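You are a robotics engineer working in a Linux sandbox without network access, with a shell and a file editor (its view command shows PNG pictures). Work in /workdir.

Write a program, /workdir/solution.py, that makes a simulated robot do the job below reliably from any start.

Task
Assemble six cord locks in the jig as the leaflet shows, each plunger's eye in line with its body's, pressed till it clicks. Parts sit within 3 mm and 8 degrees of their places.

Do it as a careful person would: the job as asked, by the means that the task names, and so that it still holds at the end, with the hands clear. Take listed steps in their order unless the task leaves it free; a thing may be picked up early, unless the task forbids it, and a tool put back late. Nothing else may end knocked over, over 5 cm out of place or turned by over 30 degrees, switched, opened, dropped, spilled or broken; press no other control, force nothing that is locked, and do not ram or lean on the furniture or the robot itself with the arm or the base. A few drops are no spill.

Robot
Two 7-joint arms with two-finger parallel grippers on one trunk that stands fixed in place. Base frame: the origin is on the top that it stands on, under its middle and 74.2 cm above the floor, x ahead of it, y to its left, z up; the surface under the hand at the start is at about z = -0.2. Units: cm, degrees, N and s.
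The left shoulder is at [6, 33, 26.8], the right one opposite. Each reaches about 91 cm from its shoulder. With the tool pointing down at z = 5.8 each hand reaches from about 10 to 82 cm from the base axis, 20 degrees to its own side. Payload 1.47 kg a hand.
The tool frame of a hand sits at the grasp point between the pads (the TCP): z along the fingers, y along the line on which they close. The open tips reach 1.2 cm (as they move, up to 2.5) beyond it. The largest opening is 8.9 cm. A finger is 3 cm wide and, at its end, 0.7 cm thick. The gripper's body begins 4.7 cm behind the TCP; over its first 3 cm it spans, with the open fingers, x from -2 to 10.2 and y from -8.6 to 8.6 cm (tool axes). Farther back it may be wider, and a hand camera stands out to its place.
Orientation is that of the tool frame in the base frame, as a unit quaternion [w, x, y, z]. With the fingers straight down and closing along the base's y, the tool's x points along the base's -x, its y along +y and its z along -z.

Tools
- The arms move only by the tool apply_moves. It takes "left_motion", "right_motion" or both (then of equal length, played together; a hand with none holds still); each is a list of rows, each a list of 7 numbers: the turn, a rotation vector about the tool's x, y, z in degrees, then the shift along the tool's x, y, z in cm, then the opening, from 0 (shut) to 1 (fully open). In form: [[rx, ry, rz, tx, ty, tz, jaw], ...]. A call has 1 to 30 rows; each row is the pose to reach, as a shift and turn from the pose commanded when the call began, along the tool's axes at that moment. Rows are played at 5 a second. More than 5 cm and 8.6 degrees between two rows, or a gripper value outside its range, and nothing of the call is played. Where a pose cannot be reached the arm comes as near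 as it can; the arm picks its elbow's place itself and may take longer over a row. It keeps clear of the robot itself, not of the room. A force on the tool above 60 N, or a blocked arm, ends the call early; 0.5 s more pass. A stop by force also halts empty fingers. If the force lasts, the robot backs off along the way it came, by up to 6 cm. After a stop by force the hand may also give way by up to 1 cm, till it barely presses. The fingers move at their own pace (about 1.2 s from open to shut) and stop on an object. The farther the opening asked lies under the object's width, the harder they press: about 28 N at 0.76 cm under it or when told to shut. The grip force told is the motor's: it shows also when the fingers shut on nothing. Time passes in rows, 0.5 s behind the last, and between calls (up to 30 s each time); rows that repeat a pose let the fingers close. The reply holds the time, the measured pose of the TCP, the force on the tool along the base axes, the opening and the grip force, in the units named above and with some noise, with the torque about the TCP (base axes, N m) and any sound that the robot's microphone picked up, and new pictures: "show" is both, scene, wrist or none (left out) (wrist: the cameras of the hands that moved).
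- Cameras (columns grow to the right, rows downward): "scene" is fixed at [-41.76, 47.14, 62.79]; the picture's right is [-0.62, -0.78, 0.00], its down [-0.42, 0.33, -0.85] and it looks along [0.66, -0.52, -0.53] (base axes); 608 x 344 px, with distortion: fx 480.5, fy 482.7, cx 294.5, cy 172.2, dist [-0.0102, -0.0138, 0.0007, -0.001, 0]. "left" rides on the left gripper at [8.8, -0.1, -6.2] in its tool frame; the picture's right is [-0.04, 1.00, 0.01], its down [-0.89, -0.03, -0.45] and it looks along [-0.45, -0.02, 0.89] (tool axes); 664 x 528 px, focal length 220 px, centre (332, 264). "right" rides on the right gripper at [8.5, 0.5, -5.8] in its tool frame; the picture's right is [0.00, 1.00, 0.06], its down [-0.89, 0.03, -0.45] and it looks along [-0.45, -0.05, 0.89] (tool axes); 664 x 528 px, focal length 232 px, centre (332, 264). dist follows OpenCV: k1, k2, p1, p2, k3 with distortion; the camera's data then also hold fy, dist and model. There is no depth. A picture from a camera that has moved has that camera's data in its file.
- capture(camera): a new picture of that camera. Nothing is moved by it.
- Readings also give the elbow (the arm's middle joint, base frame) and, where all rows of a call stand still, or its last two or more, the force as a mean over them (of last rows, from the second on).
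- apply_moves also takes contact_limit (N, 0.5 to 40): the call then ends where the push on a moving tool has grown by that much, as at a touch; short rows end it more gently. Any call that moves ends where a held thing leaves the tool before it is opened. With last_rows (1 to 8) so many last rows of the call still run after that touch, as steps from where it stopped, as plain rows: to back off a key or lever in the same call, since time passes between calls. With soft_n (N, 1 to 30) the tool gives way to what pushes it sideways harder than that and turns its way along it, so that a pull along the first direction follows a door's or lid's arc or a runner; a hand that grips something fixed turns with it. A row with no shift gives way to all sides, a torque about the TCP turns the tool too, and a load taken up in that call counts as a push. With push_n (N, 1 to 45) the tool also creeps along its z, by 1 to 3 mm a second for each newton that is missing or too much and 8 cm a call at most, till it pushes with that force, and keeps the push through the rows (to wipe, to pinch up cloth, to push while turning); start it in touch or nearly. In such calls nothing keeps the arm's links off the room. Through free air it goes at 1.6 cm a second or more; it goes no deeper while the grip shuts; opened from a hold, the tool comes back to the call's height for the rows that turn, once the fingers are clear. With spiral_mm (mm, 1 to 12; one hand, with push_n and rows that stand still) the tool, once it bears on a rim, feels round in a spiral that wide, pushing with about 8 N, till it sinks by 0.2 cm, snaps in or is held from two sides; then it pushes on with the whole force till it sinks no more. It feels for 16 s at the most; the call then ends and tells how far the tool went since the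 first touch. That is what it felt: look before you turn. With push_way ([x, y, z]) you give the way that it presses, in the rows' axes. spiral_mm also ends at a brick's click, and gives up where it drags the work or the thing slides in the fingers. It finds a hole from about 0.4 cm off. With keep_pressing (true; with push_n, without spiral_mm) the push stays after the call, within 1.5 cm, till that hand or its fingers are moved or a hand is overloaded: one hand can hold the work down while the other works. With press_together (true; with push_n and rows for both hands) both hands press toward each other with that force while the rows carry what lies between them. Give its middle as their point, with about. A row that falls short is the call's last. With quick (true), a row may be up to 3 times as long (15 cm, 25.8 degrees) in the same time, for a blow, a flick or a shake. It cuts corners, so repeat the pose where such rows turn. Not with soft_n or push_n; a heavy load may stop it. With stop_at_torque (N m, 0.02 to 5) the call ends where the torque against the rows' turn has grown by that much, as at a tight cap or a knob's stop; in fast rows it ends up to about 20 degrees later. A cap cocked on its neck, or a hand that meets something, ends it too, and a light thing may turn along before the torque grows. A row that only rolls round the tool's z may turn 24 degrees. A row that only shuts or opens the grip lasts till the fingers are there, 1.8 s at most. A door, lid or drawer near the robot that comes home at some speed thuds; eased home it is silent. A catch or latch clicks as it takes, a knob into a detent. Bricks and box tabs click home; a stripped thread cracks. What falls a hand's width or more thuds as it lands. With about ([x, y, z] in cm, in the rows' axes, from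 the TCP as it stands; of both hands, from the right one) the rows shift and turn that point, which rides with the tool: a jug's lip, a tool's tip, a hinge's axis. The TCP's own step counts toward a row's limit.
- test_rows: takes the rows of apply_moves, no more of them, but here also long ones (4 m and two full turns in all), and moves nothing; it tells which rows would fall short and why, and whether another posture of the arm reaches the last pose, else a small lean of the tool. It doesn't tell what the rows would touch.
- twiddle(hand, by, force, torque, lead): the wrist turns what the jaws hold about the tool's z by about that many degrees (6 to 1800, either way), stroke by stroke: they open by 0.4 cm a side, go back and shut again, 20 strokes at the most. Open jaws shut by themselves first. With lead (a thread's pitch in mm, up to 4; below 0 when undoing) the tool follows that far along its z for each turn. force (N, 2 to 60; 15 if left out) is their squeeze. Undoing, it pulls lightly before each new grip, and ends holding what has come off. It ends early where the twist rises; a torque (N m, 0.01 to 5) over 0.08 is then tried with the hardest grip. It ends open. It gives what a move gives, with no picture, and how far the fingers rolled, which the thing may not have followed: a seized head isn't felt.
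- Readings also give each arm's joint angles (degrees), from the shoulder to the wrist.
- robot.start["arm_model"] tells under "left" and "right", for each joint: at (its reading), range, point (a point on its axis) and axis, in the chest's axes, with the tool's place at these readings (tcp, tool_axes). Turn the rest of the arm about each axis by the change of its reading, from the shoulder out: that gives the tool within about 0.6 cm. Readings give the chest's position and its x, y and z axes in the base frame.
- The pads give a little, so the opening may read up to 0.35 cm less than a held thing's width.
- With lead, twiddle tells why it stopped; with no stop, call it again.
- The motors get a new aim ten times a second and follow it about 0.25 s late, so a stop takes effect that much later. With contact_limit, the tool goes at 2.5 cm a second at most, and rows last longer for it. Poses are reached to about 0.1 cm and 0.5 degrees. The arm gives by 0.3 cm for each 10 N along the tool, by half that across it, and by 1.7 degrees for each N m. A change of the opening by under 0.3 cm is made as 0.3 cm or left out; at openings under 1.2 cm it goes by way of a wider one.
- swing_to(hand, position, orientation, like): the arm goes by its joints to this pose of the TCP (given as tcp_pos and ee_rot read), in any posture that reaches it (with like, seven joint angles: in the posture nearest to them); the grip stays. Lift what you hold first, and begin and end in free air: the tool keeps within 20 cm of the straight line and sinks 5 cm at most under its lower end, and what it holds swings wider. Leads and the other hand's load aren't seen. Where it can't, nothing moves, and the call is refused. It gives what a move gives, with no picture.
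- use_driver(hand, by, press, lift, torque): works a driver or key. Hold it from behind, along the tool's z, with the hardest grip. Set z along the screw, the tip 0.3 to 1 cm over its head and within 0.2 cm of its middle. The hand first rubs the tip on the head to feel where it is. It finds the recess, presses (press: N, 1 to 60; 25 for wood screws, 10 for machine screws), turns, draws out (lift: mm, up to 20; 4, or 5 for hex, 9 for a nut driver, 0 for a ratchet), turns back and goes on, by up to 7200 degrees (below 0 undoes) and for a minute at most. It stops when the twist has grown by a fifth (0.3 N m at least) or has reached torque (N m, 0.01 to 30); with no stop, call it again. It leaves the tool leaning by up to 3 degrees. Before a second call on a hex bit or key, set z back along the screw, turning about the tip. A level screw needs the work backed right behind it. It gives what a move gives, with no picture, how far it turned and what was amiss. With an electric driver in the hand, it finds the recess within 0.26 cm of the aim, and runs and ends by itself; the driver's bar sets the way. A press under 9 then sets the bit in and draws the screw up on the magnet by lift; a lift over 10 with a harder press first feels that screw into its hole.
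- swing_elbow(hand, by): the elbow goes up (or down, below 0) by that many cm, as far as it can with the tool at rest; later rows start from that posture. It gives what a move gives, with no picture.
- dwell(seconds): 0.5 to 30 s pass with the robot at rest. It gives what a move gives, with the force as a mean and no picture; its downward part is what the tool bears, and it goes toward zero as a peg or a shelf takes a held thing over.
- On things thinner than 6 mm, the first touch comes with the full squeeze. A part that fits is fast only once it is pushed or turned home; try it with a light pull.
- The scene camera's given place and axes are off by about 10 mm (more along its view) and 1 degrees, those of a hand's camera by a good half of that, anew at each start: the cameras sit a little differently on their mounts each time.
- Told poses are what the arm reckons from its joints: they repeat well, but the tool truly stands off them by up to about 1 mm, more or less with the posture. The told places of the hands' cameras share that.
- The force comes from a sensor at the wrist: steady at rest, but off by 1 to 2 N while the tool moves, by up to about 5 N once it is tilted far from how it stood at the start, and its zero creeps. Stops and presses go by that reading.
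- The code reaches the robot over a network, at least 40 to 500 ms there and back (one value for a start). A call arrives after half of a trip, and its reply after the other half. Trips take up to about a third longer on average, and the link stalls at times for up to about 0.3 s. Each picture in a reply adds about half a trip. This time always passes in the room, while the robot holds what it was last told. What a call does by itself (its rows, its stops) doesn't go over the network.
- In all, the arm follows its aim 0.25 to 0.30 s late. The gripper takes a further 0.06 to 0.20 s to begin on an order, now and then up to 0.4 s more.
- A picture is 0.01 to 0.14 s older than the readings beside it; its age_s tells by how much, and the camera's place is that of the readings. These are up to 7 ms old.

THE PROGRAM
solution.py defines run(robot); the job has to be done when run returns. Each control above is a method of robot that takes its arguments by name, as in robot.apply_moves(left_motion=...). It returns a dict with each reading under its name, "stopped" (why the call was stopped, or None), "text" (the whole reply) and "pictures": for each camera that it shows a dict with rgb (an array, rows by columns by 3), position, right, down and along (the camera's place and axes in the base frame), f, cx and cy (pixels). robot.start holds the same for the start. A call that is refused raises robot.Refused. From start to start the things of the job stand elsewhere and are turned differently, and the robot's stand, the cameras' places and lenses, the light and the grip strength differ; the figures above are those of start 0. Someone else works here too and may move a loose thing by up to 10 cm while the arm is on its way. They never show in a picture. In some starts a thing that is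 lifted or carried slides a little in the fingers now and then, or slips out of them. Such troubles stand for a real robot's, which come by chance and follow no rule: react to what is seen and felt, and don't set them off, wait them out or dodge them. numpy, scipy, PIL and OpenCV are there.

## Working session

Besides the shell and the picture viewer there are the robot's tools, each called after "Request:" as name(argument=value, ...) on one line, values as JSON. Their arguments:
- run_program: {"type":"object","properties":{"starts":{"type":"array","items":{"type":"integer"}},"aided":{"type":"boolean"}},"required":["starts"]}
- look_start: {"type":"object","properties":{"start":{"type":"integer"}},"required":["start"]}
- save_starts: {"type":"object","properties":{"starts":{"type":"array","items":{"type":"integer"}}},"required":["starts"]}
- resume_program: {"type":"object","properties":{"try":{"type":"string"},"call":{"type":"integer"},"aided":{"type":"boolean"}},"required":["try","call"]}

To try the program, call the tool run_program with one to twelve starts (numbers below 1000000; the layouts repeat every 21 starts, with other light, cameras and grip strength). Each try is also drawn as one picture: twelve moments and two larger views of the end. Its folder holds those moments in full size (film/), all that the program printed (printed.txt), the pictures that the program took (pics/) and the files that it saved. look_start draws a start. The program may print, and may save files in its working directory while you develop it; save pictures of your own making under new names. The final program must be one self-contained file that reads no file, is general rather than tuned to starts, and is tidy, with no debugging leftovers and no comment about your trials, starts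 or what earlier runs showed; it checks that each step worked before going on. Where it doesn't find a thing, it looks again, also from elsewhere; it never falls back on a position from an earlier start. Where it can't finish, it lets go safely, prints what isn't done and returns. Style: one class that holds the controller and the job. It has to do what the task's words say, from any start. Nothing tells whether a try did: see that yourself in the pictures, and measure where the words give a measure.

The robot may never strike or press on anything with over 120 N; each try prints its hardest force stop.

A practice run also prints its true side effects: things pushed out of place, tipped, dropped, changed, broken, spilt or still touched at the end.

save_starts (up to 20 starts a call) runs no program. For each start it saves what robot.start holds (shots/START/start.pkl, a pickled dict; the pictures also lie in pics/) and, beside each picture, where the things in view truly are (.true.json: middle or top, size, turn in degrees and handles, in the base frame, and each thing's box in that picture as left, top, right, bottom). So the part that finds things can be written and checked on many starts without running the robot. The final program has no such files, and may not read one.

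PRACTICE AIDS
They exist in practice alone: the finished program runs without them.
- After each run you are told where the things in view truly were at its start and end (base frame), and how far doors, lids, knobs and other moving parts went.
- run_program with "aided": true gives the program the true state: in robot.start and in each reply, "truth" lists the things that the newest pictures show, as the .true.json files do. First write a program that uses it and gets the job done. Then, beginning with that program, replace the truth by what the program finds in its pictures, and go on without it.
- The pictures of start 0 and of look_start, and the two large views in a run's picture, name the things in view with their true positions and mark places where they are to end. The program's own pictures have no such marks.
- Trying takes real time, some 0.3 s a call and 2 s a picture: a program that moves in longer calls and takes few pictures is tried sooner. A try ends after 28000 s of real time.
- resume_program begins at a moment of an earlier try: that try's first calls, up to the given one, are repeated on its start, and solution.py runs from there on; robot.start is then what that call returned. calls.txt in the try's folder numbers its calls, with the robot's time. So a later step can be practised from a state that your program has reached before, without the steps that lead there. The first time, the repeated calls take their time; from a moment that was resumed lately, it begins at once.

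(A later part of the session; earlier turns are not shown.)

```bash
cd /workdir && cat src/60_plan.py src/70_handle.py
```

```text
    # --------------------------------------------------------- planning grips

    def crowding(self, arm, poses, gaps, solids):
        """The cost of tool poses for how near the hand comes to things; infinite where it would touch."""
        tips = placed(poses, np.concatenate([self.finger_points(gap) for gap in gaps]))
        near = [solid for solid in solids[1:] if box_distance(poses[:, :3, 3], solid).min() < 5]
        fingers = np.minimum(clearance(tips, 0, near), 2 * (tips[..., 2].min(1) - self.table) - 0.1)
        palm = self.hand_gap(arm, poses, max(gaps), solids, fingers=False)
        cost = 12 * np.maximum(0, 0.45 - fingers) ** 2 + 1.5 * np.maximum(0, 1.5 - palm) ** 2
        return np.where((fingers > 0.02) & (palm > 0.3), cost, np.inf)

    def obstacles(self, *passable):
        return (self.furniture() + self.fences + self.trunk + self.feet
                + [self.part_box(part) for part in self.parts if not any(part is p for p in passable)])

    def pinches(self, part):
        """Where the fingers can close on a part: point, direction, width, and if it can go in so."""
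        _, flat_way, axis = part.pose[:3, :3].T
        if abs(axis[2]) > 0.7:
            ways = turn(axis, np.arange(0, 360, 15)) @ flat_way
        else:
            ways = np.outer((1, -1), unit(np.cross(Z, axis)))
            for way in np.cross(Z, ways):
                yield self.middle(part), way, 2 * SHAPES[part.kind].half[2] * self.scale, False
        for (i, (height, radius, flat)), way in itertools.product(enumerate(HOLDS[part.kind]), ways):
            square = abs(way @ flat_way)
            if radius == flat or len(ways) == 2 or not 0.8 < square < 0.99:
                point = part.pose[:3, 3] + height * self.scale * axis
                if i == 0 or abs(axis[2]) < 0.7 or axis[2] < 0:
                    yield point, way, 2 * self.scale * (flat if square > 0.99 else radius), i == 0

    def grips(self, part, to_fit):
        """The grips on a resting part for which there is room, each with its cost."""
        leans, asides, depths = np.transpose(list(itertools.product(
            np.arange(-60, 61, 7.5 if 45 < tilt(part.pose) < 135 else 15), (-1, -0.5, 0, 0.5, 1), (0.42, 0.28))))
        solids, outline = self.obstacles(part), placed(part.pose, SHAPES[part.kind].points * self.scale)
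        options = []
        for point, way, width, fits in self.pinches(part):
            down = unit(way * way[2] - Z)
            shifts = np.c_[asides * (1.5 - depths), 0 * depths, depths - self.tip_reach(width)]
            poses = pose_of(point, np.c_[np.cross(way, down), way, down] @ turn(Y, leans)) @ pose_of(shifts)
            loads = np.linalg.inv(poses) @ part.pose
            slant = 180 - tilt(loads)
            x, y, z = placed(np.linalg.inv(poses), outline).T
            jammed = np.any((abs(x) < 1.6) & (z < self.tip_reach(width) + 0.1) & (abs(y) > width / 2 + 0.2), 0)
            usable = np.flatnonzero(~jammed & ((fits & (slant < 53)) if to_fit else True))
            if not len(usable):
                continue
            costs = (leans / 40) ** 2 + to_fit * (slant / 40) ** 2 + 0.4 * asides ** 2 + 10 * (0.42 - depths)
            for arm in self.arms.values():
                wide, narrow = (self.crowding(arm, poses[usable], (width, width + play), solids) for play in (0.9, 0.5))
                for i, cost, play in zip(usable, np.minimum(wide, narrow + 0.5), np.where(wide < narrow + 0.5, 0.9, 0.5)):
                    if np.isfinite(cost):
                        options.append(Record(arm=arm, poses=[poses[i], raised(poses[i], HOVER)], load=loads[i],
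                                              width=width, opening=width + play, cost=cost + costs[i]))
        return options

    def plan(self, part, goals, costs, nest=None):
        """The easiest way to take a part and bring it to one of the goals, or None."""
        solids, best = self.obstacles(part, *(nest.parts if nest and part.kind == "plunger" else [])), None
        for grip in itertools.islice(self.easiest(self.grips(part, bool(nest)), 3000), 150):
            if best and grip.cost + 1.5 + min(costs) > best.cost:
                break
            poses = goals @ np.linalg.inv(grip.load)
            totals = (grip.cost + costs + (not nest) * ((180 - tilt(poses)) / 40) ** 2
                      + self.crowding(grip.arm, poses, (grip.width, grip.width + 0.6), solids))
            options = [Record(arm=grip.arm, poses=[pose, raised(pose, HOVER)], grip=grip, goal=goal, cost=total)
                       for pose, goal, total in zip(poses, goals, totals)
                       if total < (best.cost if best else np.inf) and abs(pose[2, 1]) < 0.3]
            found = next(self.easiest(options, 60), None)
            if found and (not best or found.cost < best.cost):
                best = found
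        return best

    def plan_fitting(self, part, nest):
        """The easiest way to take a part straight into a nest, or None."""
        yaws = np.arange(0, 360, 30 if part.kind == "spring" else 180)
        seats = SEATS[part.kind]
        goals = np.concatenate([spun(raised(self.nest_pose(nest, self.jig.pose), seat * self.scale), yaws)
                                for seat in seats])
        costs = np.repeat(2.0 * np.arange(len(seats)), len(yaws))
        plan = self.plan(part, goals, costs, nest)
        if not plan and part.kind == "spring" and tilt(part.pose) > 45:
            part.pose = part.pose @ pose_of(2 * SHAPES["spring"].middle * self.scale, turn(X, 180))
            plan = self.plan(part, goals, costs, nest)
        return plan

    def clearings(self, part):
        """A few places on the bench with much room round them."""
        points = self.grid(raised(self.jig.pose, -JIG_HEIGHT * self.scale), (-24, 38), (-18, 18), 1.5).reshape(-1, 3)
        room = np.minimum(clearance(points[:, None], 0, self.obstacles(part)[1:]),
                          clearance(points[:, None] + 10 * Z, 8, self.screens()))
        places = []
        while len(places) < 4 and room.max() > 2.8:
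            places.append(points[room.argmax()])
            room[np.linalg.norm(points - places[-1], axis=1) < 9] = 0
        return places

    def plan_setting_aside(self, part, nest):
        """The easiest way to move a part to a clearing; with a nest, so that it can go there next."""
        now, leans = tilt(part.pose), [(0, 4)]
        if now > 135:
            leans.append((-60, 0))
        elif now > 45 and part.kind == "body":
            leans.append((-now, 0))
        hinge = part.pose[:3, 0] if now > 135 else np.cross(Z, part.pose[:3, 2])
        goals = [(self.resting(part.kind, turn(Z, yaw) @ turn(hinge, lean) @ part.pose[:3, :3], place), cost + 0.3 * i)
                 for i, place in enumerate(self.clearings(part)) for lean, cost in leans for yaw in range(0, 360, 45)]
        if not goals:
            return None
        (goals, costs), pose, plans = map(np.array, zip(*goals)), part.pose, []
        while len(plans) < 8:
            plan = self.plan(part, goals, costs)
            if not plan or not nest or not 45 < tilt(plan.goal) < 100:
                return plans[0] if plans else plan
            part.pose = plan.goal
            onward, part.pose = self.plan_fitting(part, nest), pose
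            plan.cost = onward.cost if onward else np.inf
            plans = sorted([*plans, plan], key=lambda known: known.cost)
            if plan.cost < EASY:
                break
            costs[np.abs(goals - plan.goal).max((1, 2)) < 0.1] = np.inf
        return plans[0]

    def nest_pose(self, nest, jig):
        """The pose of the foot of the body in a nest."""
        return jig @ nest.seat

    # ---------------------------------------------------------- handling parts

    def take_hold(self, arm, part, pose, width):
        """Go down round a part and close the fingers on it."""
        self.close_in(arm, raised(pose, 1.8))
        self.close_in(arm, pose, 0.2, contact_limit=TOUCH)
        if self.tool_pose(arm)[2, 3] > pose[2, 3] + 0.25:
            self.setbacks.append((arm, pose))
            raise RuntimeError("the fingers met something on their way down")
        if abs(self.set_gap(arm, width - 0.6) - width) > 0.3:
            raise RuntimeError("the fingers did not close on the " + part.kind)
        held = np.linalg.inv(self.tool_pose(arm)) @ part.pose
        middle = placed(held, SHAPES[part.kind].middle[None] * self.scale)[0]
        arm.load = Record(pose=pose_of(-middle[1] * Y) @ held, middle=middle, width=width, origin=pose)
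        self.parts = [known for known in self.parts if known is not part]

    def lower(self, arm, pose, start):
        """Feel down to a pose from a height above it; tell how far short of it the tool ended."""
        self.close_in(arm, raised(pose, start), 0.4, contact_limit=TOUCH)
        if not self.reply["stopped"]:
            self.close_in(arm, pose, 0.1, contact_limit=TOUCH)
        return self.tool_pose(arm)[2, 3] - pose[2, 3]

    def let_go(self, arm):
        """Open the fingers and lift the hand clear; tell where the part was left."""
        load, arm.load = arm.load, None
        left_at = self.tool_pose(arm) @ load.pose
        self.set_gap(arm, load.width + 0.6)
        self.slide(arm, raised(arm.aim, HOVER + 1), 1)
        return left_at

    def pick_up(self, part, grip, views):
        """Take a part from where it rests, after a last look at it."""
        arm = grip.arm
        arm.gap = grip.opening
        self.reach(arm, grip.poses[1])
        last, before = self.look(arm), part.pose
        quality = self.refit(part, [last])
        moved, part.pose = np.linalg.norm(part.pose[:3, 3] - before[:3, 3]), before
        self.note('hover', part, last, quality=quality, moved=moved)
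        if self.in_sight(last, self.middle(part)[None, None], self.screens() + self.part_boxes(but=part)):
            if quality < 0.25 or moved > 0.5:
                raise RuntimeError(f"the {part.kind} is not where it was")
            self.refit(part, [last, *views])
        self.take_hold(arm, part, part.pose @ np.linalg.inv(grip.load), grip.width)
        self.slide(arm, raised(arm.aim, HOVER), 1)

    def set_down(self, arm, goal):
        """Put the held part on the bench, feeling for it."""
        pose = goal @ np.linalg.inv(arm.load.pose)
        self.reach(arm, raised(pose, HOVER))
        self.lower(arm, raised(pose, -0.3), 0.8)
        return self.let_go(arm)

    def jig_seen_in(self, views, hidden=()):
        return self.fit(JIG, self.jig.pose, self.scale, views, (0.08, 0.08, 0.08, 0.1, 0.1, 0.1, 0),
                        (3, 2, 2), self.racks + self.part_boxes() + list(hidden))[0]

    def insert(self, part, plan, nest):
        """Bring the held part over its nest and feel it in, trying beside the aim where it meets the rim."""
        arm = plan.arm
        self.reach(arm, raised(plan.goal @ np.linalg.inv(arm.load.pose), HOVER))
        view = self.look(arm)
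        part.pose = self.tool_pose(arm) @ arm.load.pose
        self.note('over', part, view)
        goal = self.jig_seen_in([view], [self.part_box(part)]) @ np.linalg.inv(self.jig.pose) @ plan.goal
        depth = self.nest_pose(nest, self.jig.pose)[2, 3] + RIMS[part.kind] * self.scale - plan.goal[2, 3]
        past = 0 if part.kind == "spring" else 0.15
        along = unit(np.cross(arm.aim[:3, 1], Z))
        for x, y in AIMS:
            pose = pose_of(x * along + y * arm.aim[:3, 1] - past * Z) @ goal @ np.linalg.inv(arm.load.pose)
            short = self.lower(arm, pose, past + depth + 0.3)
            self.note('lower', part, None, x=x, y=y, short=short - past, depth=depth, force=self.reply[arm.hand + '_ft_force'], stop=bool(self.reply['stopped']))
            if short - past < 0.4 * depth:
                return self.let_go(arm)
            self.slide(arm, raised(arm.aim, max(past + depth + 0.3 - short, 0.4)), 0.3)
        self.setbacks.append((arm, plan.poses[0]))
        raise RuntimeError(f"the {part.kind} would not go in")

    def examine(self, part, nest):
        """Look at a body or plunger in its nest; tell how far it is turned, and how far it stands proud."""
        views = self.views_of(part)
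        if part.kind == "body":
            self.face_the_marks(part, views)
        others = [self.part_box(known) for known in self.parts if known is not part and known.kind != "spring"]
        pose, _, quality = self.fit(SHAPES[part.kind], part.pose, self.scale, views, (0.15, 0.15, 0.3, 1, 1, 10, 0),
                                    (4, 3, 2, 2, 2), self.screens() + others)
        part.pose = self.jig.pose @ np.linalg.inv(self.jig_seen_in(views)) @ pose
        off = np.linalg.inv(self.nest_pose(nest, self.jig.pose)) @ part.pose
        self.note('exam', part, views, quality=quality)
        if quality < 0.35 or tilt(off) > 10 or np.linalg.norm(off[:2, 3]) > 0.4:
            raise RuntimeError(f"the {part.kind} does not stand in nest {nest.number}")
        return (wrap(angle_about(Z, self.jig.pose[:3, 0], part.pose[:3, 0]), 180),
                off[2, 3] - SEATS[part.kind][0] * self.scale)

    def from_above(self, part, gaps, depth):
        """The easiest pose in which upright fingers reach that far below the top of a fitted part."""
        top = self.middle(part) + SHAPES[part.kind].half[2] * self.scale * Z
        yaws = np.array([yaw for yaw in range(0, 360, 15) if not depth or abs(wrap(yaw, 180)) > 50])
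        poses = pose_of(top + (self.tip_reach(gaps[0]) - depth) * Z,
                        turn(Z, yaws + angle_about(Z, X, part.pose[:3, 0])) @ POINTING_DOWN)
        options = [Record(arm=arm, poses=[pose, raised(pose, HOVER)],
                          cost=cost + np.linalg.norm(pose - arm.aim, axis=0) @ [0.2, 0.2, 0, 0.02])
                   for arm in self.arms.values()
                   for pose, cost in zip(poses, self.crowding(arm, poses, gaps, self.obstacles(*part.nest.parts)))
                   if np.isfinite(cost)]
        option = next(self.easiest(options), None)
        if not option:
            raise RuntimeError(f"no hand can get at nest {part.nest.number}")
        arm = option.arm
        arm.gap = gaps[-1]
        self.reach(arm, option.poses[1])
        return arm, self.jig_seen_in([self.look(arm)]) @ np.linalg.inv(self.jig.pose) @ option.poses[0]

    def straighten(self, part, nest, wanted=0.0):
        """Turn a fitted part till its eye lies at the wanted angle to the jig, and seat it."""
        for tolerance in (2.5, 2.5, 3.5, 3.5, 5):
            yaw, proud = self.examine(part, nest)
            if abs(yaw - wanted) < tolerance and proud < 0.2:
                return yaw
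            width = 2 * HOLDS[part.kind][0][1] * self.scale
            arm, pose = self.from_above(part, (width, width + 0.7), 0.5)
            self.take_hold(arm, part, pose, width)
            self.lower(arm, raised(spun(pose, yaw - wanted), -proud - 0.1), proud + 0.1)
            part.pose = self.let_go(arm)
            self.parts.append(part)
        raise RuntimeError(f"the {part.kind} in nest {nest.number} will not sit straight")

    def holds_spring(self, nest):
        """Whether the bore of the body in a nest shows a pale coil, as against the body's own rim."""
        body = nest.parts[0]
        view = self.look_at(self.middle(body) + Z, 12)
        if not view:
            raise RuntimeError(f"no camera can look into nest {nest.number}")
        pose = self.jig_seen_in([view]) @ np.linalg.inv(self.jig.pose) @ body.pose
        points = placed(pose, np.array([level(ring(0.4), 1.45), level(ring(0.66), 2.57)]) * self.scale)
        coil, rim = np.log(self.pick_pixels(view.rgb, self.project(view, points)).mean(1) + 10) @ TINTS[body.colour]
        self.note('bore', body, view, coil=coil, rim=rim)
        return True

    def press(self, nest):
        """Push the plunger down with the shut fingertips, harder and harder, till it clicks."""
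        arm, pose = self.from_above(nest.parts[-1], (0,), 0)
        self.lower(arm, raised(pose, -0.1), 0.5)
        start, unloaded, clicked = self.tool_pose(arm), np.zeros(3), False
        for force in (10, 17, 24, 30, 35, 40, 45, 45):
            drift = (pose[:3, 3] - self.tool_pose(arm)[:3, 3]) @ start[:3, :3] * [1, 1, 0]
            self.reply = self.robot.apply_moves(**{arm.hand + "_motion": [[0, 0, 0, *drift, 0]] * 5}, push_n=force)
            unloaded = np.r_[unloaded[:2] - drift[:2], -0.034 * force - 0.15]
            self.note('press', nest.parts[-1], None, force=self.reply[arm.hand + '_ft_force'], at=self.tool_pose(arm)[:3, 3] - pose[:3, 3], heard=self.reply.get("heard"))
            clicked = any(word in str(self.reply.get("heard")) for word in ("snap", "click"))
            if clicked or self.reply["stopped"]:
                break
        rows = [[0, 0, 0, *shift, 0] for shift in np.linspace(unloaded / 6, unloaded, 6)]
        self.reply = self.robot.apply_moves(**{arm.hand + "_motion": rows + [[0, 0, 0, *(unloaded - Z), 0]]})
        arm.aim = self.told_pose(arm)
        self.slide(arm, raised(arm.aim, HOVER))
        return clicked
```

```bash
cd /workdir && cat src/80_job.py dev/dbg.py dev/mk.sh
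```

```text
    # ----------------------------------------------------------------- the job

    def survey(self):
        """Find the jig, read the leaflet, and note where the racks and the parts are."""
        if not self.take_bearings():
            raise RuntimeError("the jig and its leaflet were not found")
        self.scan_bench()
        colours = self.read_leaflet()
        if not colours:
            raise RuntimeError("the leaflet could not be read")
        self.nests = [Record(number=i + 1, colour=colour, parts=[], clicked=False,
                             seat=pose_of((NESTS[i] - NEST_DEPTH * Z) * self.scale))
                      for i, colour in enumerate(colours)]
        self.find_racks()
        self.take_stock(self.views, placed(self.jig.pose, 5 * X[None])[0], (39, 27))
        self.fence_in()
        for arm in self.arms.values():
            self.set_gap(arm, 2.6)
            arm.strains.clear()

    def choose(self, kind, nest):
        """The loose part to be moved next: one that is in the nest's way, else the freest that suits it."""
        loose = [part for part in self.parts if not part.nest]
        place = self.nest_pose(nest, self.jig.pose)[:3, 3]
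        for part in loose:
            if self.floor(self.middle(part)) > self.table + 1 and np.linalg.norm(self.middle(part) - place) < 3.5:
                return part, False
        suited = [part for part in loose if part.kind == kind and part.colour in (nest.colour, "steel")]
        if not suited:
            raise RuntimeError(f"no {kind} was found for nest {nest.number}")
        return max(suited, key=lambda part: clearance(self.middle(part)[None], 0, self.obstacles(part)[1:]).clip(0, 4)
                   - part.tries), True

    def fit_part(self, kind, nest):
        """One go at putting a part of a kind into a nest; False if it only made way for the next go."""
        part, wanted = self.choose(kind, nest)
        self.last_seen = self.middle(part)
        views = self.views_of(part)
        self.parts = [known for known in self.parts if known is not part]
        part, tries = self.identify(Record(colour=part.colour, place=self.last_seen), views), part.tries
        self.note('inspect', part, views, quality=part.quality)
        if part.quality < 0.4 or wanted and part.kind != kind:
            raise RuntimeError(f"the {kind} is not where it was")
        part.tries = tries + 1
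        self.parts.append(part)
        plan = self.plan_fitting(part, nest) if wanted else None
        if not plan or plan.cost > EASY and tilt(part.pose) > 45:
            aside = self.plan_setting_aside(part, nest if wanted else None)
            if aside and (not plan or aside.cost < plan.cost - 2):
                self.note('aside', part, None, plan=aside)
                self.pick_up(part, aside.grip, views)
                part.pose, part.tries = self.set_down(aside.arm, aside.goal), -1
                self.parts.append(part)
                return False
        if not plan:
            raise RuntimeError(f"there is no room to grip the {kind}")
        self.note('plan', part, None, plan=plan)
        self.pick_up(part, plan.grip, views)
        self.last_seen = plan.goal[:3, 3]
        part.pose, part.nest = self.insert(part, plan, nest), nest
        self.parts.append(part)
        if kind == "spring":
            part.pose = raised(self.nest_pose(nest, self.jig.pose), 0.2)
            if not self.holds_spring(nest):
                raise RuntimeError(f"the spring is not in nest {nest.number}")
        elif kind == "body":
            nest.yaw = self.straighten(part, nest)
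            nest.seat[:2, 3] = placed(np.linalg.inv(self.jig.pose) @ part.pose, 2.3 * Z[None])[0, :2]
            self.holds_spring(Record(parts=[part]))
        else:
            self.straighten(part, nest, nest.yaw / 2)
        nest.parts.append(part)
        return True

    def recover(self):
        """After a mishap: put back what is held, lift the hands, and see what has changed."""
        for arm in self.arms.values():
            if arm.aim[2, 3] < self.table + 9:
                if not arm.load:
                    self.set_gap(arm, max(arm.gap, 2.2))
                self.slide(arm, raised(arm.aim, HOVER), 1)
            if arm.load:
                self.last_seen = self.set_down(arm, arm.load.origin @ arm.load.pose)[:3, 3]
        self.parts = [part for part in self.parts if not part.nest or any(part is p for p in part.nest.parts)]
        self.search(self.last_seen)

    def persist(self, step, *arguments, goes=8):
        """Repeat a step till it has worked; False if it never does."""
        for _ in range(goes):
            try:
                if step(*arguments):
                    return True
            except RuntimeError as mishap:
                print("Looking again, since", mishap)
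                self.recover()
        return False

    def note(self, *a, **k):
        pass

    def assemble(self):
        self.survey()
        for done, kind in enumerate(("body", "spring", "plunger")):
            for nest in self.nests:
                if len(nest.parts) == done and self.persist(self.fit_part, kind, nest) and kind == "plunger":
                    nest.clicked = self.persist(self.press, nest, goes=3)
                    self.examine(nest.parts[-1], nest)
        for arm in self.arms.values():
            self.park(arm)
        print([nest.clicked for nest in self.nests])


def run(robot):
    CordLockJob(robot).assemble()


import pickle, traceback, time
np.set_printoptions(precision=2, suppress=True, linewidth=200, legacy='1.25')
NAMES = {'body': 'cord lock body', 'spring': 'small spring', 'plunger': 'loose plunger'}
class Dbg(CordLockJob):
    kept = []
    def look(s, a):
        v = super().look(a); v.truth = s.reply.get('truth'); v.true_tool = s.tool_pose(a); return v
    def note(s, tag, part, views, **k):
        views = [] if views is None else views if isinstance(views, list) else [views]
        txt = ''; u = None
        if 'plan' in k:
            p = k.pop('plan'); g = p.grip
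            txt = f"{p.arm.hand} cost {p.cost:.1f} lean {180 - tilt(g.poses[0]):.0f}/{180 - tilt(p.poses[0]):.0f} camz {g.poses[0][2,0]:.1f} open {g.opening - g.width:.1f} load {g.load[:3,3]} goal {p.goal[:3,3]}"
        if views and views[-1].truth:
            T = [t for t in views[-1].truth if t['name'] == NAMES[part.kind]]
            if T:
                u = min(T, key=lambda t: np.linalg.norm(t['centre'] - s.middle(part)))
                tl = tilt(part.pose)
                yaw = angle_about(Z, X, part.pose[:3, 0]) if tl < 45 else angle_about(Z, -Y, part.pose[:3, 2])
                txt += f"err {s.middle(part) - u['centre']} tilt {tl:.0f}/{u['tilt']} dyaw {wrap(yaw - u['yaw'], 180):.1f} jigyaw {wrap(u['yaw'] - angle_about(Z, X, s.jig.pose[:3, 0]), 180):.1f}"
        print(f"#{s.calls[0]} {s.reply['time_s']:.0f}s {tag} {part.colour} {part.kind} {np.round(s.middle(part), 1)} {txt}", ' '.join(f'{a}={np.round(b, 2) if not isinstance(b, (str, bool, type(None))) else b}' for a, b in k.items()))
        for v in views:
            w = Record(**v.__dict__); w.free = None; w.arm = v.arm.hand
            s.kept.append(Record(tag=tag, call=s.calls[0], view=w, kind=part.kind, colour=part.colour, pose=part.pose.copy(), truth=u, info=k,
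                                 parts=[Record(kind=p.kind, colour=p.colour, pose=p.pose.copy(), nest=None) for p in s.parts if p is not part]))
def run(robot):
    calls = [0]
    for name in ('apply_moves', 'swing_to'):
        def wrapped(f=getattr(robot, name), name=name, **k):
            calls[0] += 1
            r = f(**k)
            if (r.get('stopped') and 'contact_limit' not in k) or (r.get('heard') and 'push_n' not in k): print(f'#{calls[0]} !! {name}', r.get('stopped'), r.get('heard'))
            return r
        setattr(robot, name, wrapped)
    J = Dbg(robot); J.calls = calls; t0 = time.process_time()
    try: J.assemble()
    except Exception: print(traceback.format_exc())
    finally:
        print('cpu', round(time.process_time() - t0))
        for v in J.views: v.free = v.looks = None
        J.robot = Record(start=robot.start); pickle.dump((J.__dict__, J.kept, None), open('J.pkl', 'wb'))
cd /workdir; cat src/*.py dev/dbg.py > solution.py; python3 -m py_compile solution.py && echo built
```

```bash
cd /workdir && cat src/40_camera.py src/45_fit.py src/50_survey.py
```

```text
    # --------------------------------------------------------------- cameras

    @staticmethod
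    def told_camera(picture):
        axes = np.transpose([picture["right"], picture["down"], picture["along"]])
        return pose_of(picture["position"], Rotation.from_matrix(axes).as_matrix())

    def make_view(self, arm, picture):
        view = Record(arm=arm, rgb=np.ascontiguousarray(picture["rgb"], np.uint8), f=picture["f"],
                      centre=np.array([picture["cx"], picture["cy"]]) - 0.5,
                      told=self.told_camera(picture), tool=self.told_pose(arm),
                      joints=self.joints(arm), gap=self.reply[arm.hand + "_finger_gap"], marks=None)
        self.locate_view(view)
        return view

    def locate_view(self, view):
        """Work out where a picture was truly taken, and what the hand hides of it."""
        arm = view.arm
        view.pose = self.sag(arm, view.joints, arm.errors) @ view.told @ small_pose(arm.errors[:6])
        tool = view.pose @ np.linalg.inv(arm.mount)
        inner, tip = view.gap / 2, self.tip_reach(view.gap)
        outlines = [[(2.4, y, z) for y in (-5.3, 5.3) for z in (-4.6, -7.5)]]
        for side in (1, -1):
            outlines += [[(1.6, side * (inner + y), tip - z) for y, z in corners] for corners in (
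                ((-0.1, -0.1), (0.8, -0.1), (1.4, 4), (-0.1, 4)),
                ((-0.1, 4), (2, 3.8), (5.3, 7), (0, 7.5), (-1.5, 6)))]
        view.free = np.ones(view.rgb.shape[:2], np.uint8)
        for outline in outlines:
            corners = placed(tool, np.r_[outline, np.multiply(outline, [-1, 1, 1])])
            cv2.fillConvexPoly(view.free, cv2.convexHull(np.int32(self.project(view, corners))), 0)

    def look(self, arm):
        """A picture from a hand that has come to rest."""
        self.play(arm, [arm.aim], show="wrist")
        return self.make_view(arm, self.reply["pictures"][arm.hand])

    @staticmethod
    def project(view, points):
        local = (points - view.pose[:3, 3]) @ view.pose[:3, :3]
        return view.centre + view.f * local[..., :2] / np.maximum(local[..., 2:], 0.05)

    @staticmethod
    def pick_pixels(image, pixels):
        """The image's values at a grid of pixel places; zero outside it."""
        return cv2.remap(image, np.float32(np.clip(pixels, -9, 9999)), None, cv2.INTER_LINEAR)

    @staticmethod
    def grid(plane, across, down, step):
        """Points of a frame's x-y plane, as rows (y) by columns (x)."""
        x, y = np.meshgrid(np.arange(*across, step), np.arange(*down, step))
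        return plane[:3, 3] + x[..., None] * plane[:3, 0] + y[..., None] * plane[:3, 1]

    def in_sight(self, view, points, solids=()):
        """Which points of a grid the picture shows, with none of the boxes in front of them."""
        seen = self.pick_pixels(view.free * np.uint8(255), self.project(view, points)) == 255
        return seen & ~self.screened(view, points, solids)

    @staticmethod
    def screened(view, points, solids):
        hidden = np.zeros(points.shape[:-1], bool)
        for solid in solids:
            eye = (view.pose[:3, 3] - solid.pose[:3, 3]) @ solid.pose[:3, :3]
            rays = (points - view.pose[:3, 3]) @ solid.pose[:3, :3] + 1e-9
            enter, leave = 0.0, 1.0
            for i in range(3):
                a, b = (solid.half[i] - eye[i]) / rays[..., i], (-solid.half[i] - eye[i]) / rays[..., i]
                enter, leave = np.maximum(enter, np.minimum(a, b)), np.minimum(leave, np.maximum(a, b))
            hidden |= enter < leave
        return hidden

    def match_new_views(self):
        """Pair up the landmarks of each new picture with those of the earlier ones."""
        finder, matcher = cv2.SIFT_create(1200, 3, 0.015, 10, 1.6, True), cv2.BFMatcher()
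        for j, view in enumerate(self.views):
            if view.marks is not None:
                continue
            marks, view.looks = finder.detectAndCompute(
                cv2.cvtColor(view.rgb, cv2.COLOR_RGB2GRAY), cv2.erode(view.free, np.ones((9, 9))))
            view.marks = (np.reshape([mark.pt for mark in marks], (-1, 2)) - view.centre) / view.f
            for i, earlier in enumerate(self.views[:j]):
                if min(len(earlier.marks), len(view.marks)) < 10:
                    continue
                pairs = np.reshape([[i, j, *earlier.marks[a.queryIdx], *view.marks[a.trainIdx]]
                                    for a, b in matcher.knnMatch(earlier.looks, view.looks, k=2)
                                    if a.distance < 0.75 * b.distance], (-1, 6))
                moved = np.linalg.norm(pairs[:, 2:4] - pairs[:, 4:], axis=1) > 0.02
                self.matches = np.r_[self.matches, pairs[moved]]

    @staticmethod
    def cross_rays(cameras, matches):
        """For matched landmarks: how far the rays miss (pixels), where they meet, if that is sound."""
        first, second = (cameras[matches[:, k].astype(int)] for k in (0, 1))
        a, b = (np.einsum("nij,nj->ni", camera[:, :3, :2], marks) + camera[:, :3, 2]
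                for camera, marks in ((first, matches[:, 2:4]), (second, matches[:, 4:])))
        base, normal = second[:, :3, 3] - first[:, :3, 3], np.cross(a, b)
        slopes = [np.einsum("nji,nj->ni", camera[:, :3, :2], np.cross(base, ray))
                  for camera, ray in ((first, b), (second, a))]
        miss = 240 * np.sum(normal * base, 1) / (np.linalg.norm(np.hstack(slopes), axis=1) + 1e-9)
        depths = np.array([np.sum(np.cross(base, ray) * normal, 1) for ray in (b, a)])
        depths /= np.sum(normal ** 2, 1) + 1e-12
        sound = np.all((depths > 6) & (depths < 90), 0) & (np.sum(unit(a) * unit(b), 1) < 0.99)
        return miss, first[:, :3, 3] + a * depths[0][:, None], sound

    def calibrate(self):
        """Find the errors of the camera mounts and joint readings; return the landmarks' places."""
        self.match_new_views()
        arms = list(self.arms.values())
        told = np.array([view.told for view in self.views])
        joints = np.array([view.joints for view in self.views])
        owned = [np.array([view.arm is arm for view in self.views]) for arm in arms]
        spread = np.tile([1.0] * 3 + [0.7] * 3 + [0.015] * 6, 2)

        def cameras(errors):
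            poses = told.copy()
            for arm, mine, own in zip(arms, owned, errors.reshape(2, 12)):
                poses[mine] = self.sag(arm, joints[mine], own) @ told[mine] @ small_pose(own[:6])
            return poses

        errors = np.concatenate([arm.errors for arm in arms])
        miss, _, sound = self.cross_rays(cameras(errors), self.matches)
        matches = self.matches[sound & (np.abs(miss) < 30)]
        for tolerance in np.geomspace(8, 0.1, 20).clip(0.35):
            miss = self.cross_rays(cameras(errors), matches)[0]
            weight = 1 / np.sqrt(tolerance ** 2 + miss ** 2)
            slopes = np.transpose([(self.cross_rays(cameras(errors + step), matches)[0] - miss) * 1e4
                                   for step in 1e-4 * np.eye(24)])
            errors = errors - np.linalg.lstsq(np.r_[slopes * weight[:, None], np.diag(1 / spread)],
                                              np.r_[miss * weight, errors / spread], rcond=None)[0]
        for arm, own in zip(arms, errors.reshape(2, 12)):
            mounts = np.array([np.linalg.inv(v.tool) @ v.told for v in self.views if v.arm is arm])
            mean = Rotation.from_matrix(mounts[:, :3, :3]).mean().as_matrix()
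            arm.errors, arm.mount = own, pose_of(mounts[:, :3, 3].mean(0), mean) @ small_pose(own[:6])
        for view in self.views:
            self.locate_view(view)
        miss, points, sound = self.cross_rays(cameras(errors), matches)
        return points[sound & (np.abs(miss) < 1)]


    # ------------------------------------------------- fitting shapes to edges

    def find_edges(self, view, shape, pose, scale, reach, solids=()):
        """Where the picture has the shape's edges: their points, pixels, normals and contrast."""
        points, tangents = visible_edges(shape, (view.pose[:3, 3] - pose[:3, 3]) @ pose[:3, :3] / scale)
        world = placed(pose, points * scale)
        pixels = self.project(view, world)
        along = self.project(view, placed(pose, (points + tangents) * scale)) - pixels
        normals = unit(along) @ [[0, 1], [-1, 0]]
        steps = np.arange(-reach - 2, reach + 2.1, 0.5)
        places = pixels[:, None] + steps[:, None] * normals[:, None]
        profile = np.mean([self.pick_pixels(view.rgb, places + share * along[:, None])
                           for share in (-0.33, 0, 0.33)], axis=0)
        slope = ndimage.gaussian_filter1d(profile, 1.3, axis=1, order=1, mode="nearest")
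        slope = np.linalg.norm(slope - 0.5 * slope.mean(2, keepdims=True), axis=2)
        peaks = (slope == ndimage.maximum_filter1d(slope, 3)) & (np.abs(steps) <= reach)
        best = np.argmax(peaks * slope / (1 + (steps / reach) ** 2), 1).clip(1)
        before, at, after = (slope[np.arange(len(best)), best + k] for k in (-1, 0, 1))
        shift = steps[best] + 0.25 * (after - before) / np.maximum(2 * at - before - after, 1e-6)
        contrast = peaks.any(1) * at ** 2 / (at ** 2 + 1.5 ** 2)
        seen = (self.pick_pixels(view.free, places[:, [1, -2]]).all(1)
                & (np.linalg.norm(along, axis=1) > 0.5) & ~self.screened(view, world, solids))
        return Record(points=points[seen], normals=normals[seen], contrast=contrast[seen],
                      pixels=(pixels + np.clip(shift, -reach, reach)[:, None] * normals)[seen])

    def fit(self, shape, pose, scale, views, spread, reaches=(4, 3, 2, 2), solids=()):
        """Move a shape onto its edges in the pictures; return pose, scale and how well it fits.

        The spread tells how far it may shift and turn along the base axes, and change its size.
        """
        if not views:
            return pose, scale, 0.0
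        spread = np.array(spread, float)
        free, change = np.flatnonzero(spread), np.zeros(7)
        middle = placed(pose, shape.points * scale).mean(0)

        def moved(by):
            return pose_of(middle) @ small_pose(by[:6]) @ pose_of(-middle) @ pose, scale + by[6]

        def misses(by):
            trial, size = moved(by)
            return np.concatenate([
                np.sum((self.project(view, placed(trial, e.points * size)) - e.pixels) * e.normals, 1)
                for view, e in zip(views, edges)])

        for reach in reaches:
            edges = [self.find_edges(view, shape, *moved(change), reach, solids) for view in views]
            contrast = np.concatenate([e.contrast for e in edges])
            miss = misses(change)
            slopes = np.transpose([(misses(change + step) - miss) * 1e4 for step in 1e-4 * np.eye(7)[free]])
            for tolerance in (reach / 2, reach / 4, reach / 4):
                weight = np.sqrt(contrast / (tolerance ** 2 + miss ** 2))
                step = np.linalg.lstsq(np.r_[slopes * weight[:, None], np.diag(1 / spread[free])],
                                       np.r_[miss * weight, change[free] / spread[free]], rcond=None)[0]
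                change[free] -= step
                miss = miss - slopes @ step
        return *moved(change), np.sum(contrast * np.exp(-(miss / 0.8) ** 2)) / (len(miss) + 10)

    # ---------------------------------------------------------- the workplace

    def jig_boxes(self):
        return [box(self.jig.pose @ pose_of(np.multiply(middle, self.scale)), np.multiply(half, self.scale))
                for middle, half in (([0, -0.4, -1], [12, 2.5, 1]), ([0, -0.4, -1.5], [14.1, 1.3, 0.75]))]

    def furniture(self):
        """Boxes round everything that the robot has to keep clear of, except the parts."""
        solids = [box(pose_of([0, 0, self.table - 50]), [300, 300, 50])]
        if self.jig:
            solids += self.jig_boxes()
        if self.leaflet:
            sheet = self.leaflet
            wall = sheet.pose @ pose_of(rotation=turn(X, -60)) @ pose_of(28 * Y)
            solids += [box(sheet.pose @ pose_of(-10 * Z), [sheet.width / 2, sheet.height, 10]),
                       box(wall, [100, 10, 150])]
        return solids + self.racks

    def screens(self):
        """Boxes round the larger things that may stand in the line of sight."""
        return self.furniture()[1:] + self.trunk + self.feet

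    def vantages(self, point, height, arms=None, lean=0, facing=None, bearing=None):
        """Ways to look at a point, from above or aslant along a bearing, with the cost of each."""
        screens = self.screens()
        yaws = np.arange(0, 360, 30)
        rotations = turn(Z, yaws) @ turn(Y, lean) @ POINTING_DOWN
        stands = [(0, 0), *itertools.product((0.4, 0.9), range(0, 360, 45))]
        options = []
        for arm, rise, (share, way) in itertools.product(arms or self.arms.values(), (1, 1.4), stands):
            eye = point + rise * height * (Z + share * turn(Z, way + (bearing or 0)) @ X)
            poses = pose_of(eye - rotations @ arm.mount[:3, 3], rotations)
            sight = (point - eye) @ (poses @ arm.mount)[:, :3, :3]
            across, down = sight[:, :2].T / sight[:, 2].clip(0.01)
            room = self.hand_gap(arm, poses, arm.gap, screens + self.fences + self.part_boxes())
            usable = ((np.abs(across) < 1.1) & (down > -0.85) & (down < 0.15) & (room > 2.3)
                      & ~self.screened(Record(pose=pose_of(eye)), point, screens))
            wanted = 0 if bearing is None else 0.9
            cost = 3 * (rise - 1) + 3 * abs(share * np.exp(1j * np.radians(wrap(way, 180))) - wanted)
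            for yaw, pose in zip(yaws[usable], poses[usable]):
                trip = (np.linalg.norm(pose[:3, 3] - arm.aim[:3, 3]) / 40
                        + np.linalg.norm(turn_vector(pose[:3, :3].T @ arm.aim[:3, :3])) / 150)
                askew = 0 if facing is None else abs(wrap(yaw - facing)) / 20
                options.append(Record(arm=arm, poses=[pose], cost=cost + trip + askew))
        return options

    def look_at(self, point, height, **how):
        """A picture of a point from about that height above it, or None."""
        for option in itertools.islice(self.easiest(self.vantages(point, height, **how)), 4):
            if self.travel(option.arm, option.poses[0]):
                return self.look(option.arm)
        return None

    def keep(self, view):
        if view:
            self.views.append(view)

    def overlay(self, views, images, points, solids=()):
        """The mean of what the pictures show at the points of a grid, and how many show each."""
        total, count = 0, 0
        for view, image in zip(views, images):
            seen = self.in_sight(view, points, solids)
            total = total + (self.pick_pixels(image, self.project(view, points)).T * np.float32(seen).T).T
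            count = count + seen
        return (total.T / np.maximum(count, 1).T).T.astype(np.float32), count

    def find_jig(self):
        """Look for a grey bar on the wood, and make sure of it by the edges of its nests."""
        greys = [np.log((view.rgb[..., 2] + np.float32(10)) / (view.rgb[..., 0] + np.float32(10)))
                 for view in self.views]
        guesses, step, middle = [], 0.3, np.array([32, -5, 0])
        for height in (0, 1, 2, 3):
            points = self.grid(pose_of(middle + height * Z), (-48, 48.1), (-48, 48.1), step)
            grey = self.overlay(self.views, greys, points)[0]
            for yaw in range(-180, 0, 3):
                turned = cv2.warpAffine(grey, cv2.getRotationMatrix2D((160, 160), yaw, 1), None)
                along, across = cv2.blur(turned, (25, 4)), cv2.blur(turned, (6, 15))
                score = np.min([np.roll(along, (5 * side, by), (0, 1)) - np.roll(along, (12 * side, by), (0, 1))
                                for side in (1, -1) for by in (-25, 0, 25)]
                               + [np.roll(across, 33 * side, 1) - np.roll(across, 50 * side, 1)
                                  for side in (1, -1)], axis=0)
                score = cv2.blur(score, (11, 3))
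                row, column = np.unravel_index(score.argmax(), score.shape)
                place = middle + turn(Z, yaw) @ [(column - 160) * step, (row - 160) * step, height]
                guesses.append((score.max(), yaw, place))
        fits = [self.fit(JIG, pose_of(place, turn(Z, yaw + half)) @ pose_of(0.4 * Y), 1.0, self.views,
                         (2, 2, 2, 0, 0, 10, 0.1), (10, 7, 5, 3, 2, 2))
                for _, yaw, place in sorted(guesses, key=lambda guess: -guess[0])[:4] for half in (0, 180)]
        return max(fits, key=lambda fit: fit[2])

    def set_jig(self, pose, scale, quality):
        if quality > 0.45 and 0.8 < scale < 1.25:
            self.jig, self.scale = Record(pose=pose), scale
            self.table = pose[2, 3] - JIG_HEIGHT * scale

    def find_leaflet(self, landmarks):
        """The leaning plane behind the jig on which most landmarks lie.

        Its frame stands on the table, with x to the reader's right and y up the sheet.
        """
        local = (landmarks - self.jig.pose[:3, 3]) @ self.jig.pose[:3, :3]
        marks = landmarks[(local[:, 2] > 1) & (local[:, 2] < 24) & (np.hypot(*local.T[:2]) < 50)]
        best = (0, None, None)
        for yaw in np.arange(-170, -10, 0.5):
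            rotation = turn(Z, yaw) @ turn(X, 60)
            depths = np.sort(marks @ rotation[:, 2])
            counts = np.searchsorted(depths, depths + 0.3) - np.arange(len(depths))
            if counts.max(initial=0) > best[0]:
                best = counts.max(), rotation, depths[counts.argmax()] + 0.15
        count, rotation, depth = best
        if count >= 20:
            on = np.median(marks[np.abs(marks @ rotation[:, 2] - depth) < 0.3] @ rotation, axis=0)
            middle = rotation @ on
            foot = middle - rotation[:, 1] * (middle[2] - self.table) / rotation[2, 1]
            self.leaflet = Record(pose=pose_of(foot, rotation), width=90, height=30)
        return count

    def take_bearings(self):
        """Look the bench over from high up, till the jig and the leaflet are found."""
        self.views = [self.make_view(arm, self.robot.start["pictures"][hand])
                      for hand, arm in self.arms.items()]
        middle = np.mean([arm.aim[1, 3] for arm in self.arms.values()])
        for aside in (0, 18, -18):
            for arm, side in zip(self.arms.values(), (1, -1)):
                for ahead, out, facing in ((31, 10, 0), (30, -4, 60), (30, 2, 150)):
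                    self.keep(self.look_at(np.array([ahead, middle + side * (out + aside), 0]), 28,
                                           arms=[arm], facing=side * facing))
            landmarks = self.calibrate()
            self.set_jig(*self.find_jig())
            if self.jig:
                self.find_leaflet(landmarks)
            if self.leaflet:
                return True
        return False

    def scan_bench(self):
        """Take close pictures of the leaflet, the jig and the bench round it, and calibrate on them."""
        jig, sheet = self.jig.pose, self.leaflet.pose
        ahead = angle_about(Z, X, sheet[:3, 1])
        spots = placed(jig, np.array([(x, y * (-1) ** i, 0) for i, x in enumerate(range(-27, 40, 13))
                                      for y in (-15, 0, 15)]))
        divide = np.clip(np.median(spots[:, 1]), -20, 20)
        for arm, side in zip(reversed(self.arms.values()), (-1, 1)):
            for x, y, height, lean, facing in ((12, 5, 17, 0, 0), (4, 9, 14, -30, 0), (0, 8, 19, 0, 90),
                                               (8, 6, 20, 25, 170)):
                self.keep(self.look_at(placed(sheet, np.array([[x, y, 1]]))[0], height, arms=[arm],
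                                       lean=lean, facing=ahead + side * facing))
            for height, lean, facing in ((17, 25, 90), (14, -20, 60), (17, 25, 0)):
                self.keep(self.look_at(jig[:3, 3] + Z, height, arms=[arm], lean=lean,
                                       facing=ahead + side * facing))
            for spot in spots[side * (spots[:, 1] - divide) > 0][::-side]:
                self.keep(self.look_at(spot + 0.5 * Z, 21, arms=[arm]))
        landmarks = self.calibrate()
        self.set_jig(*self.fit(JIG, jig, self.scale, self.nearest_views(jig[:3, 3] + Z, 12),
                               (1, 1, 1, 0, 0, 5, 0.1), (8, 5, 3, 2, 2)))
        self.find_leaflet(landmarks)
        return landmarks

    def nearest_views(self, point, count, views=None):
        """The pictures that show a point and its surroundings best."""
        around = point + np.array([[[0, 0, 0], [1, 1, 0], [1, -1, 0], [-1, 1, 0], [-1, -1, 0]]])
        solids = self.screens()
        showing = [view for view in (self.views if views is None else views)
                   if self.in_sight(view, around).all() and not self.screened(view, point, solids)]
        return sorted(showing, key=lambda view: np.linalg.norm(view.pose[:3, 3] - point))[:count]
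```

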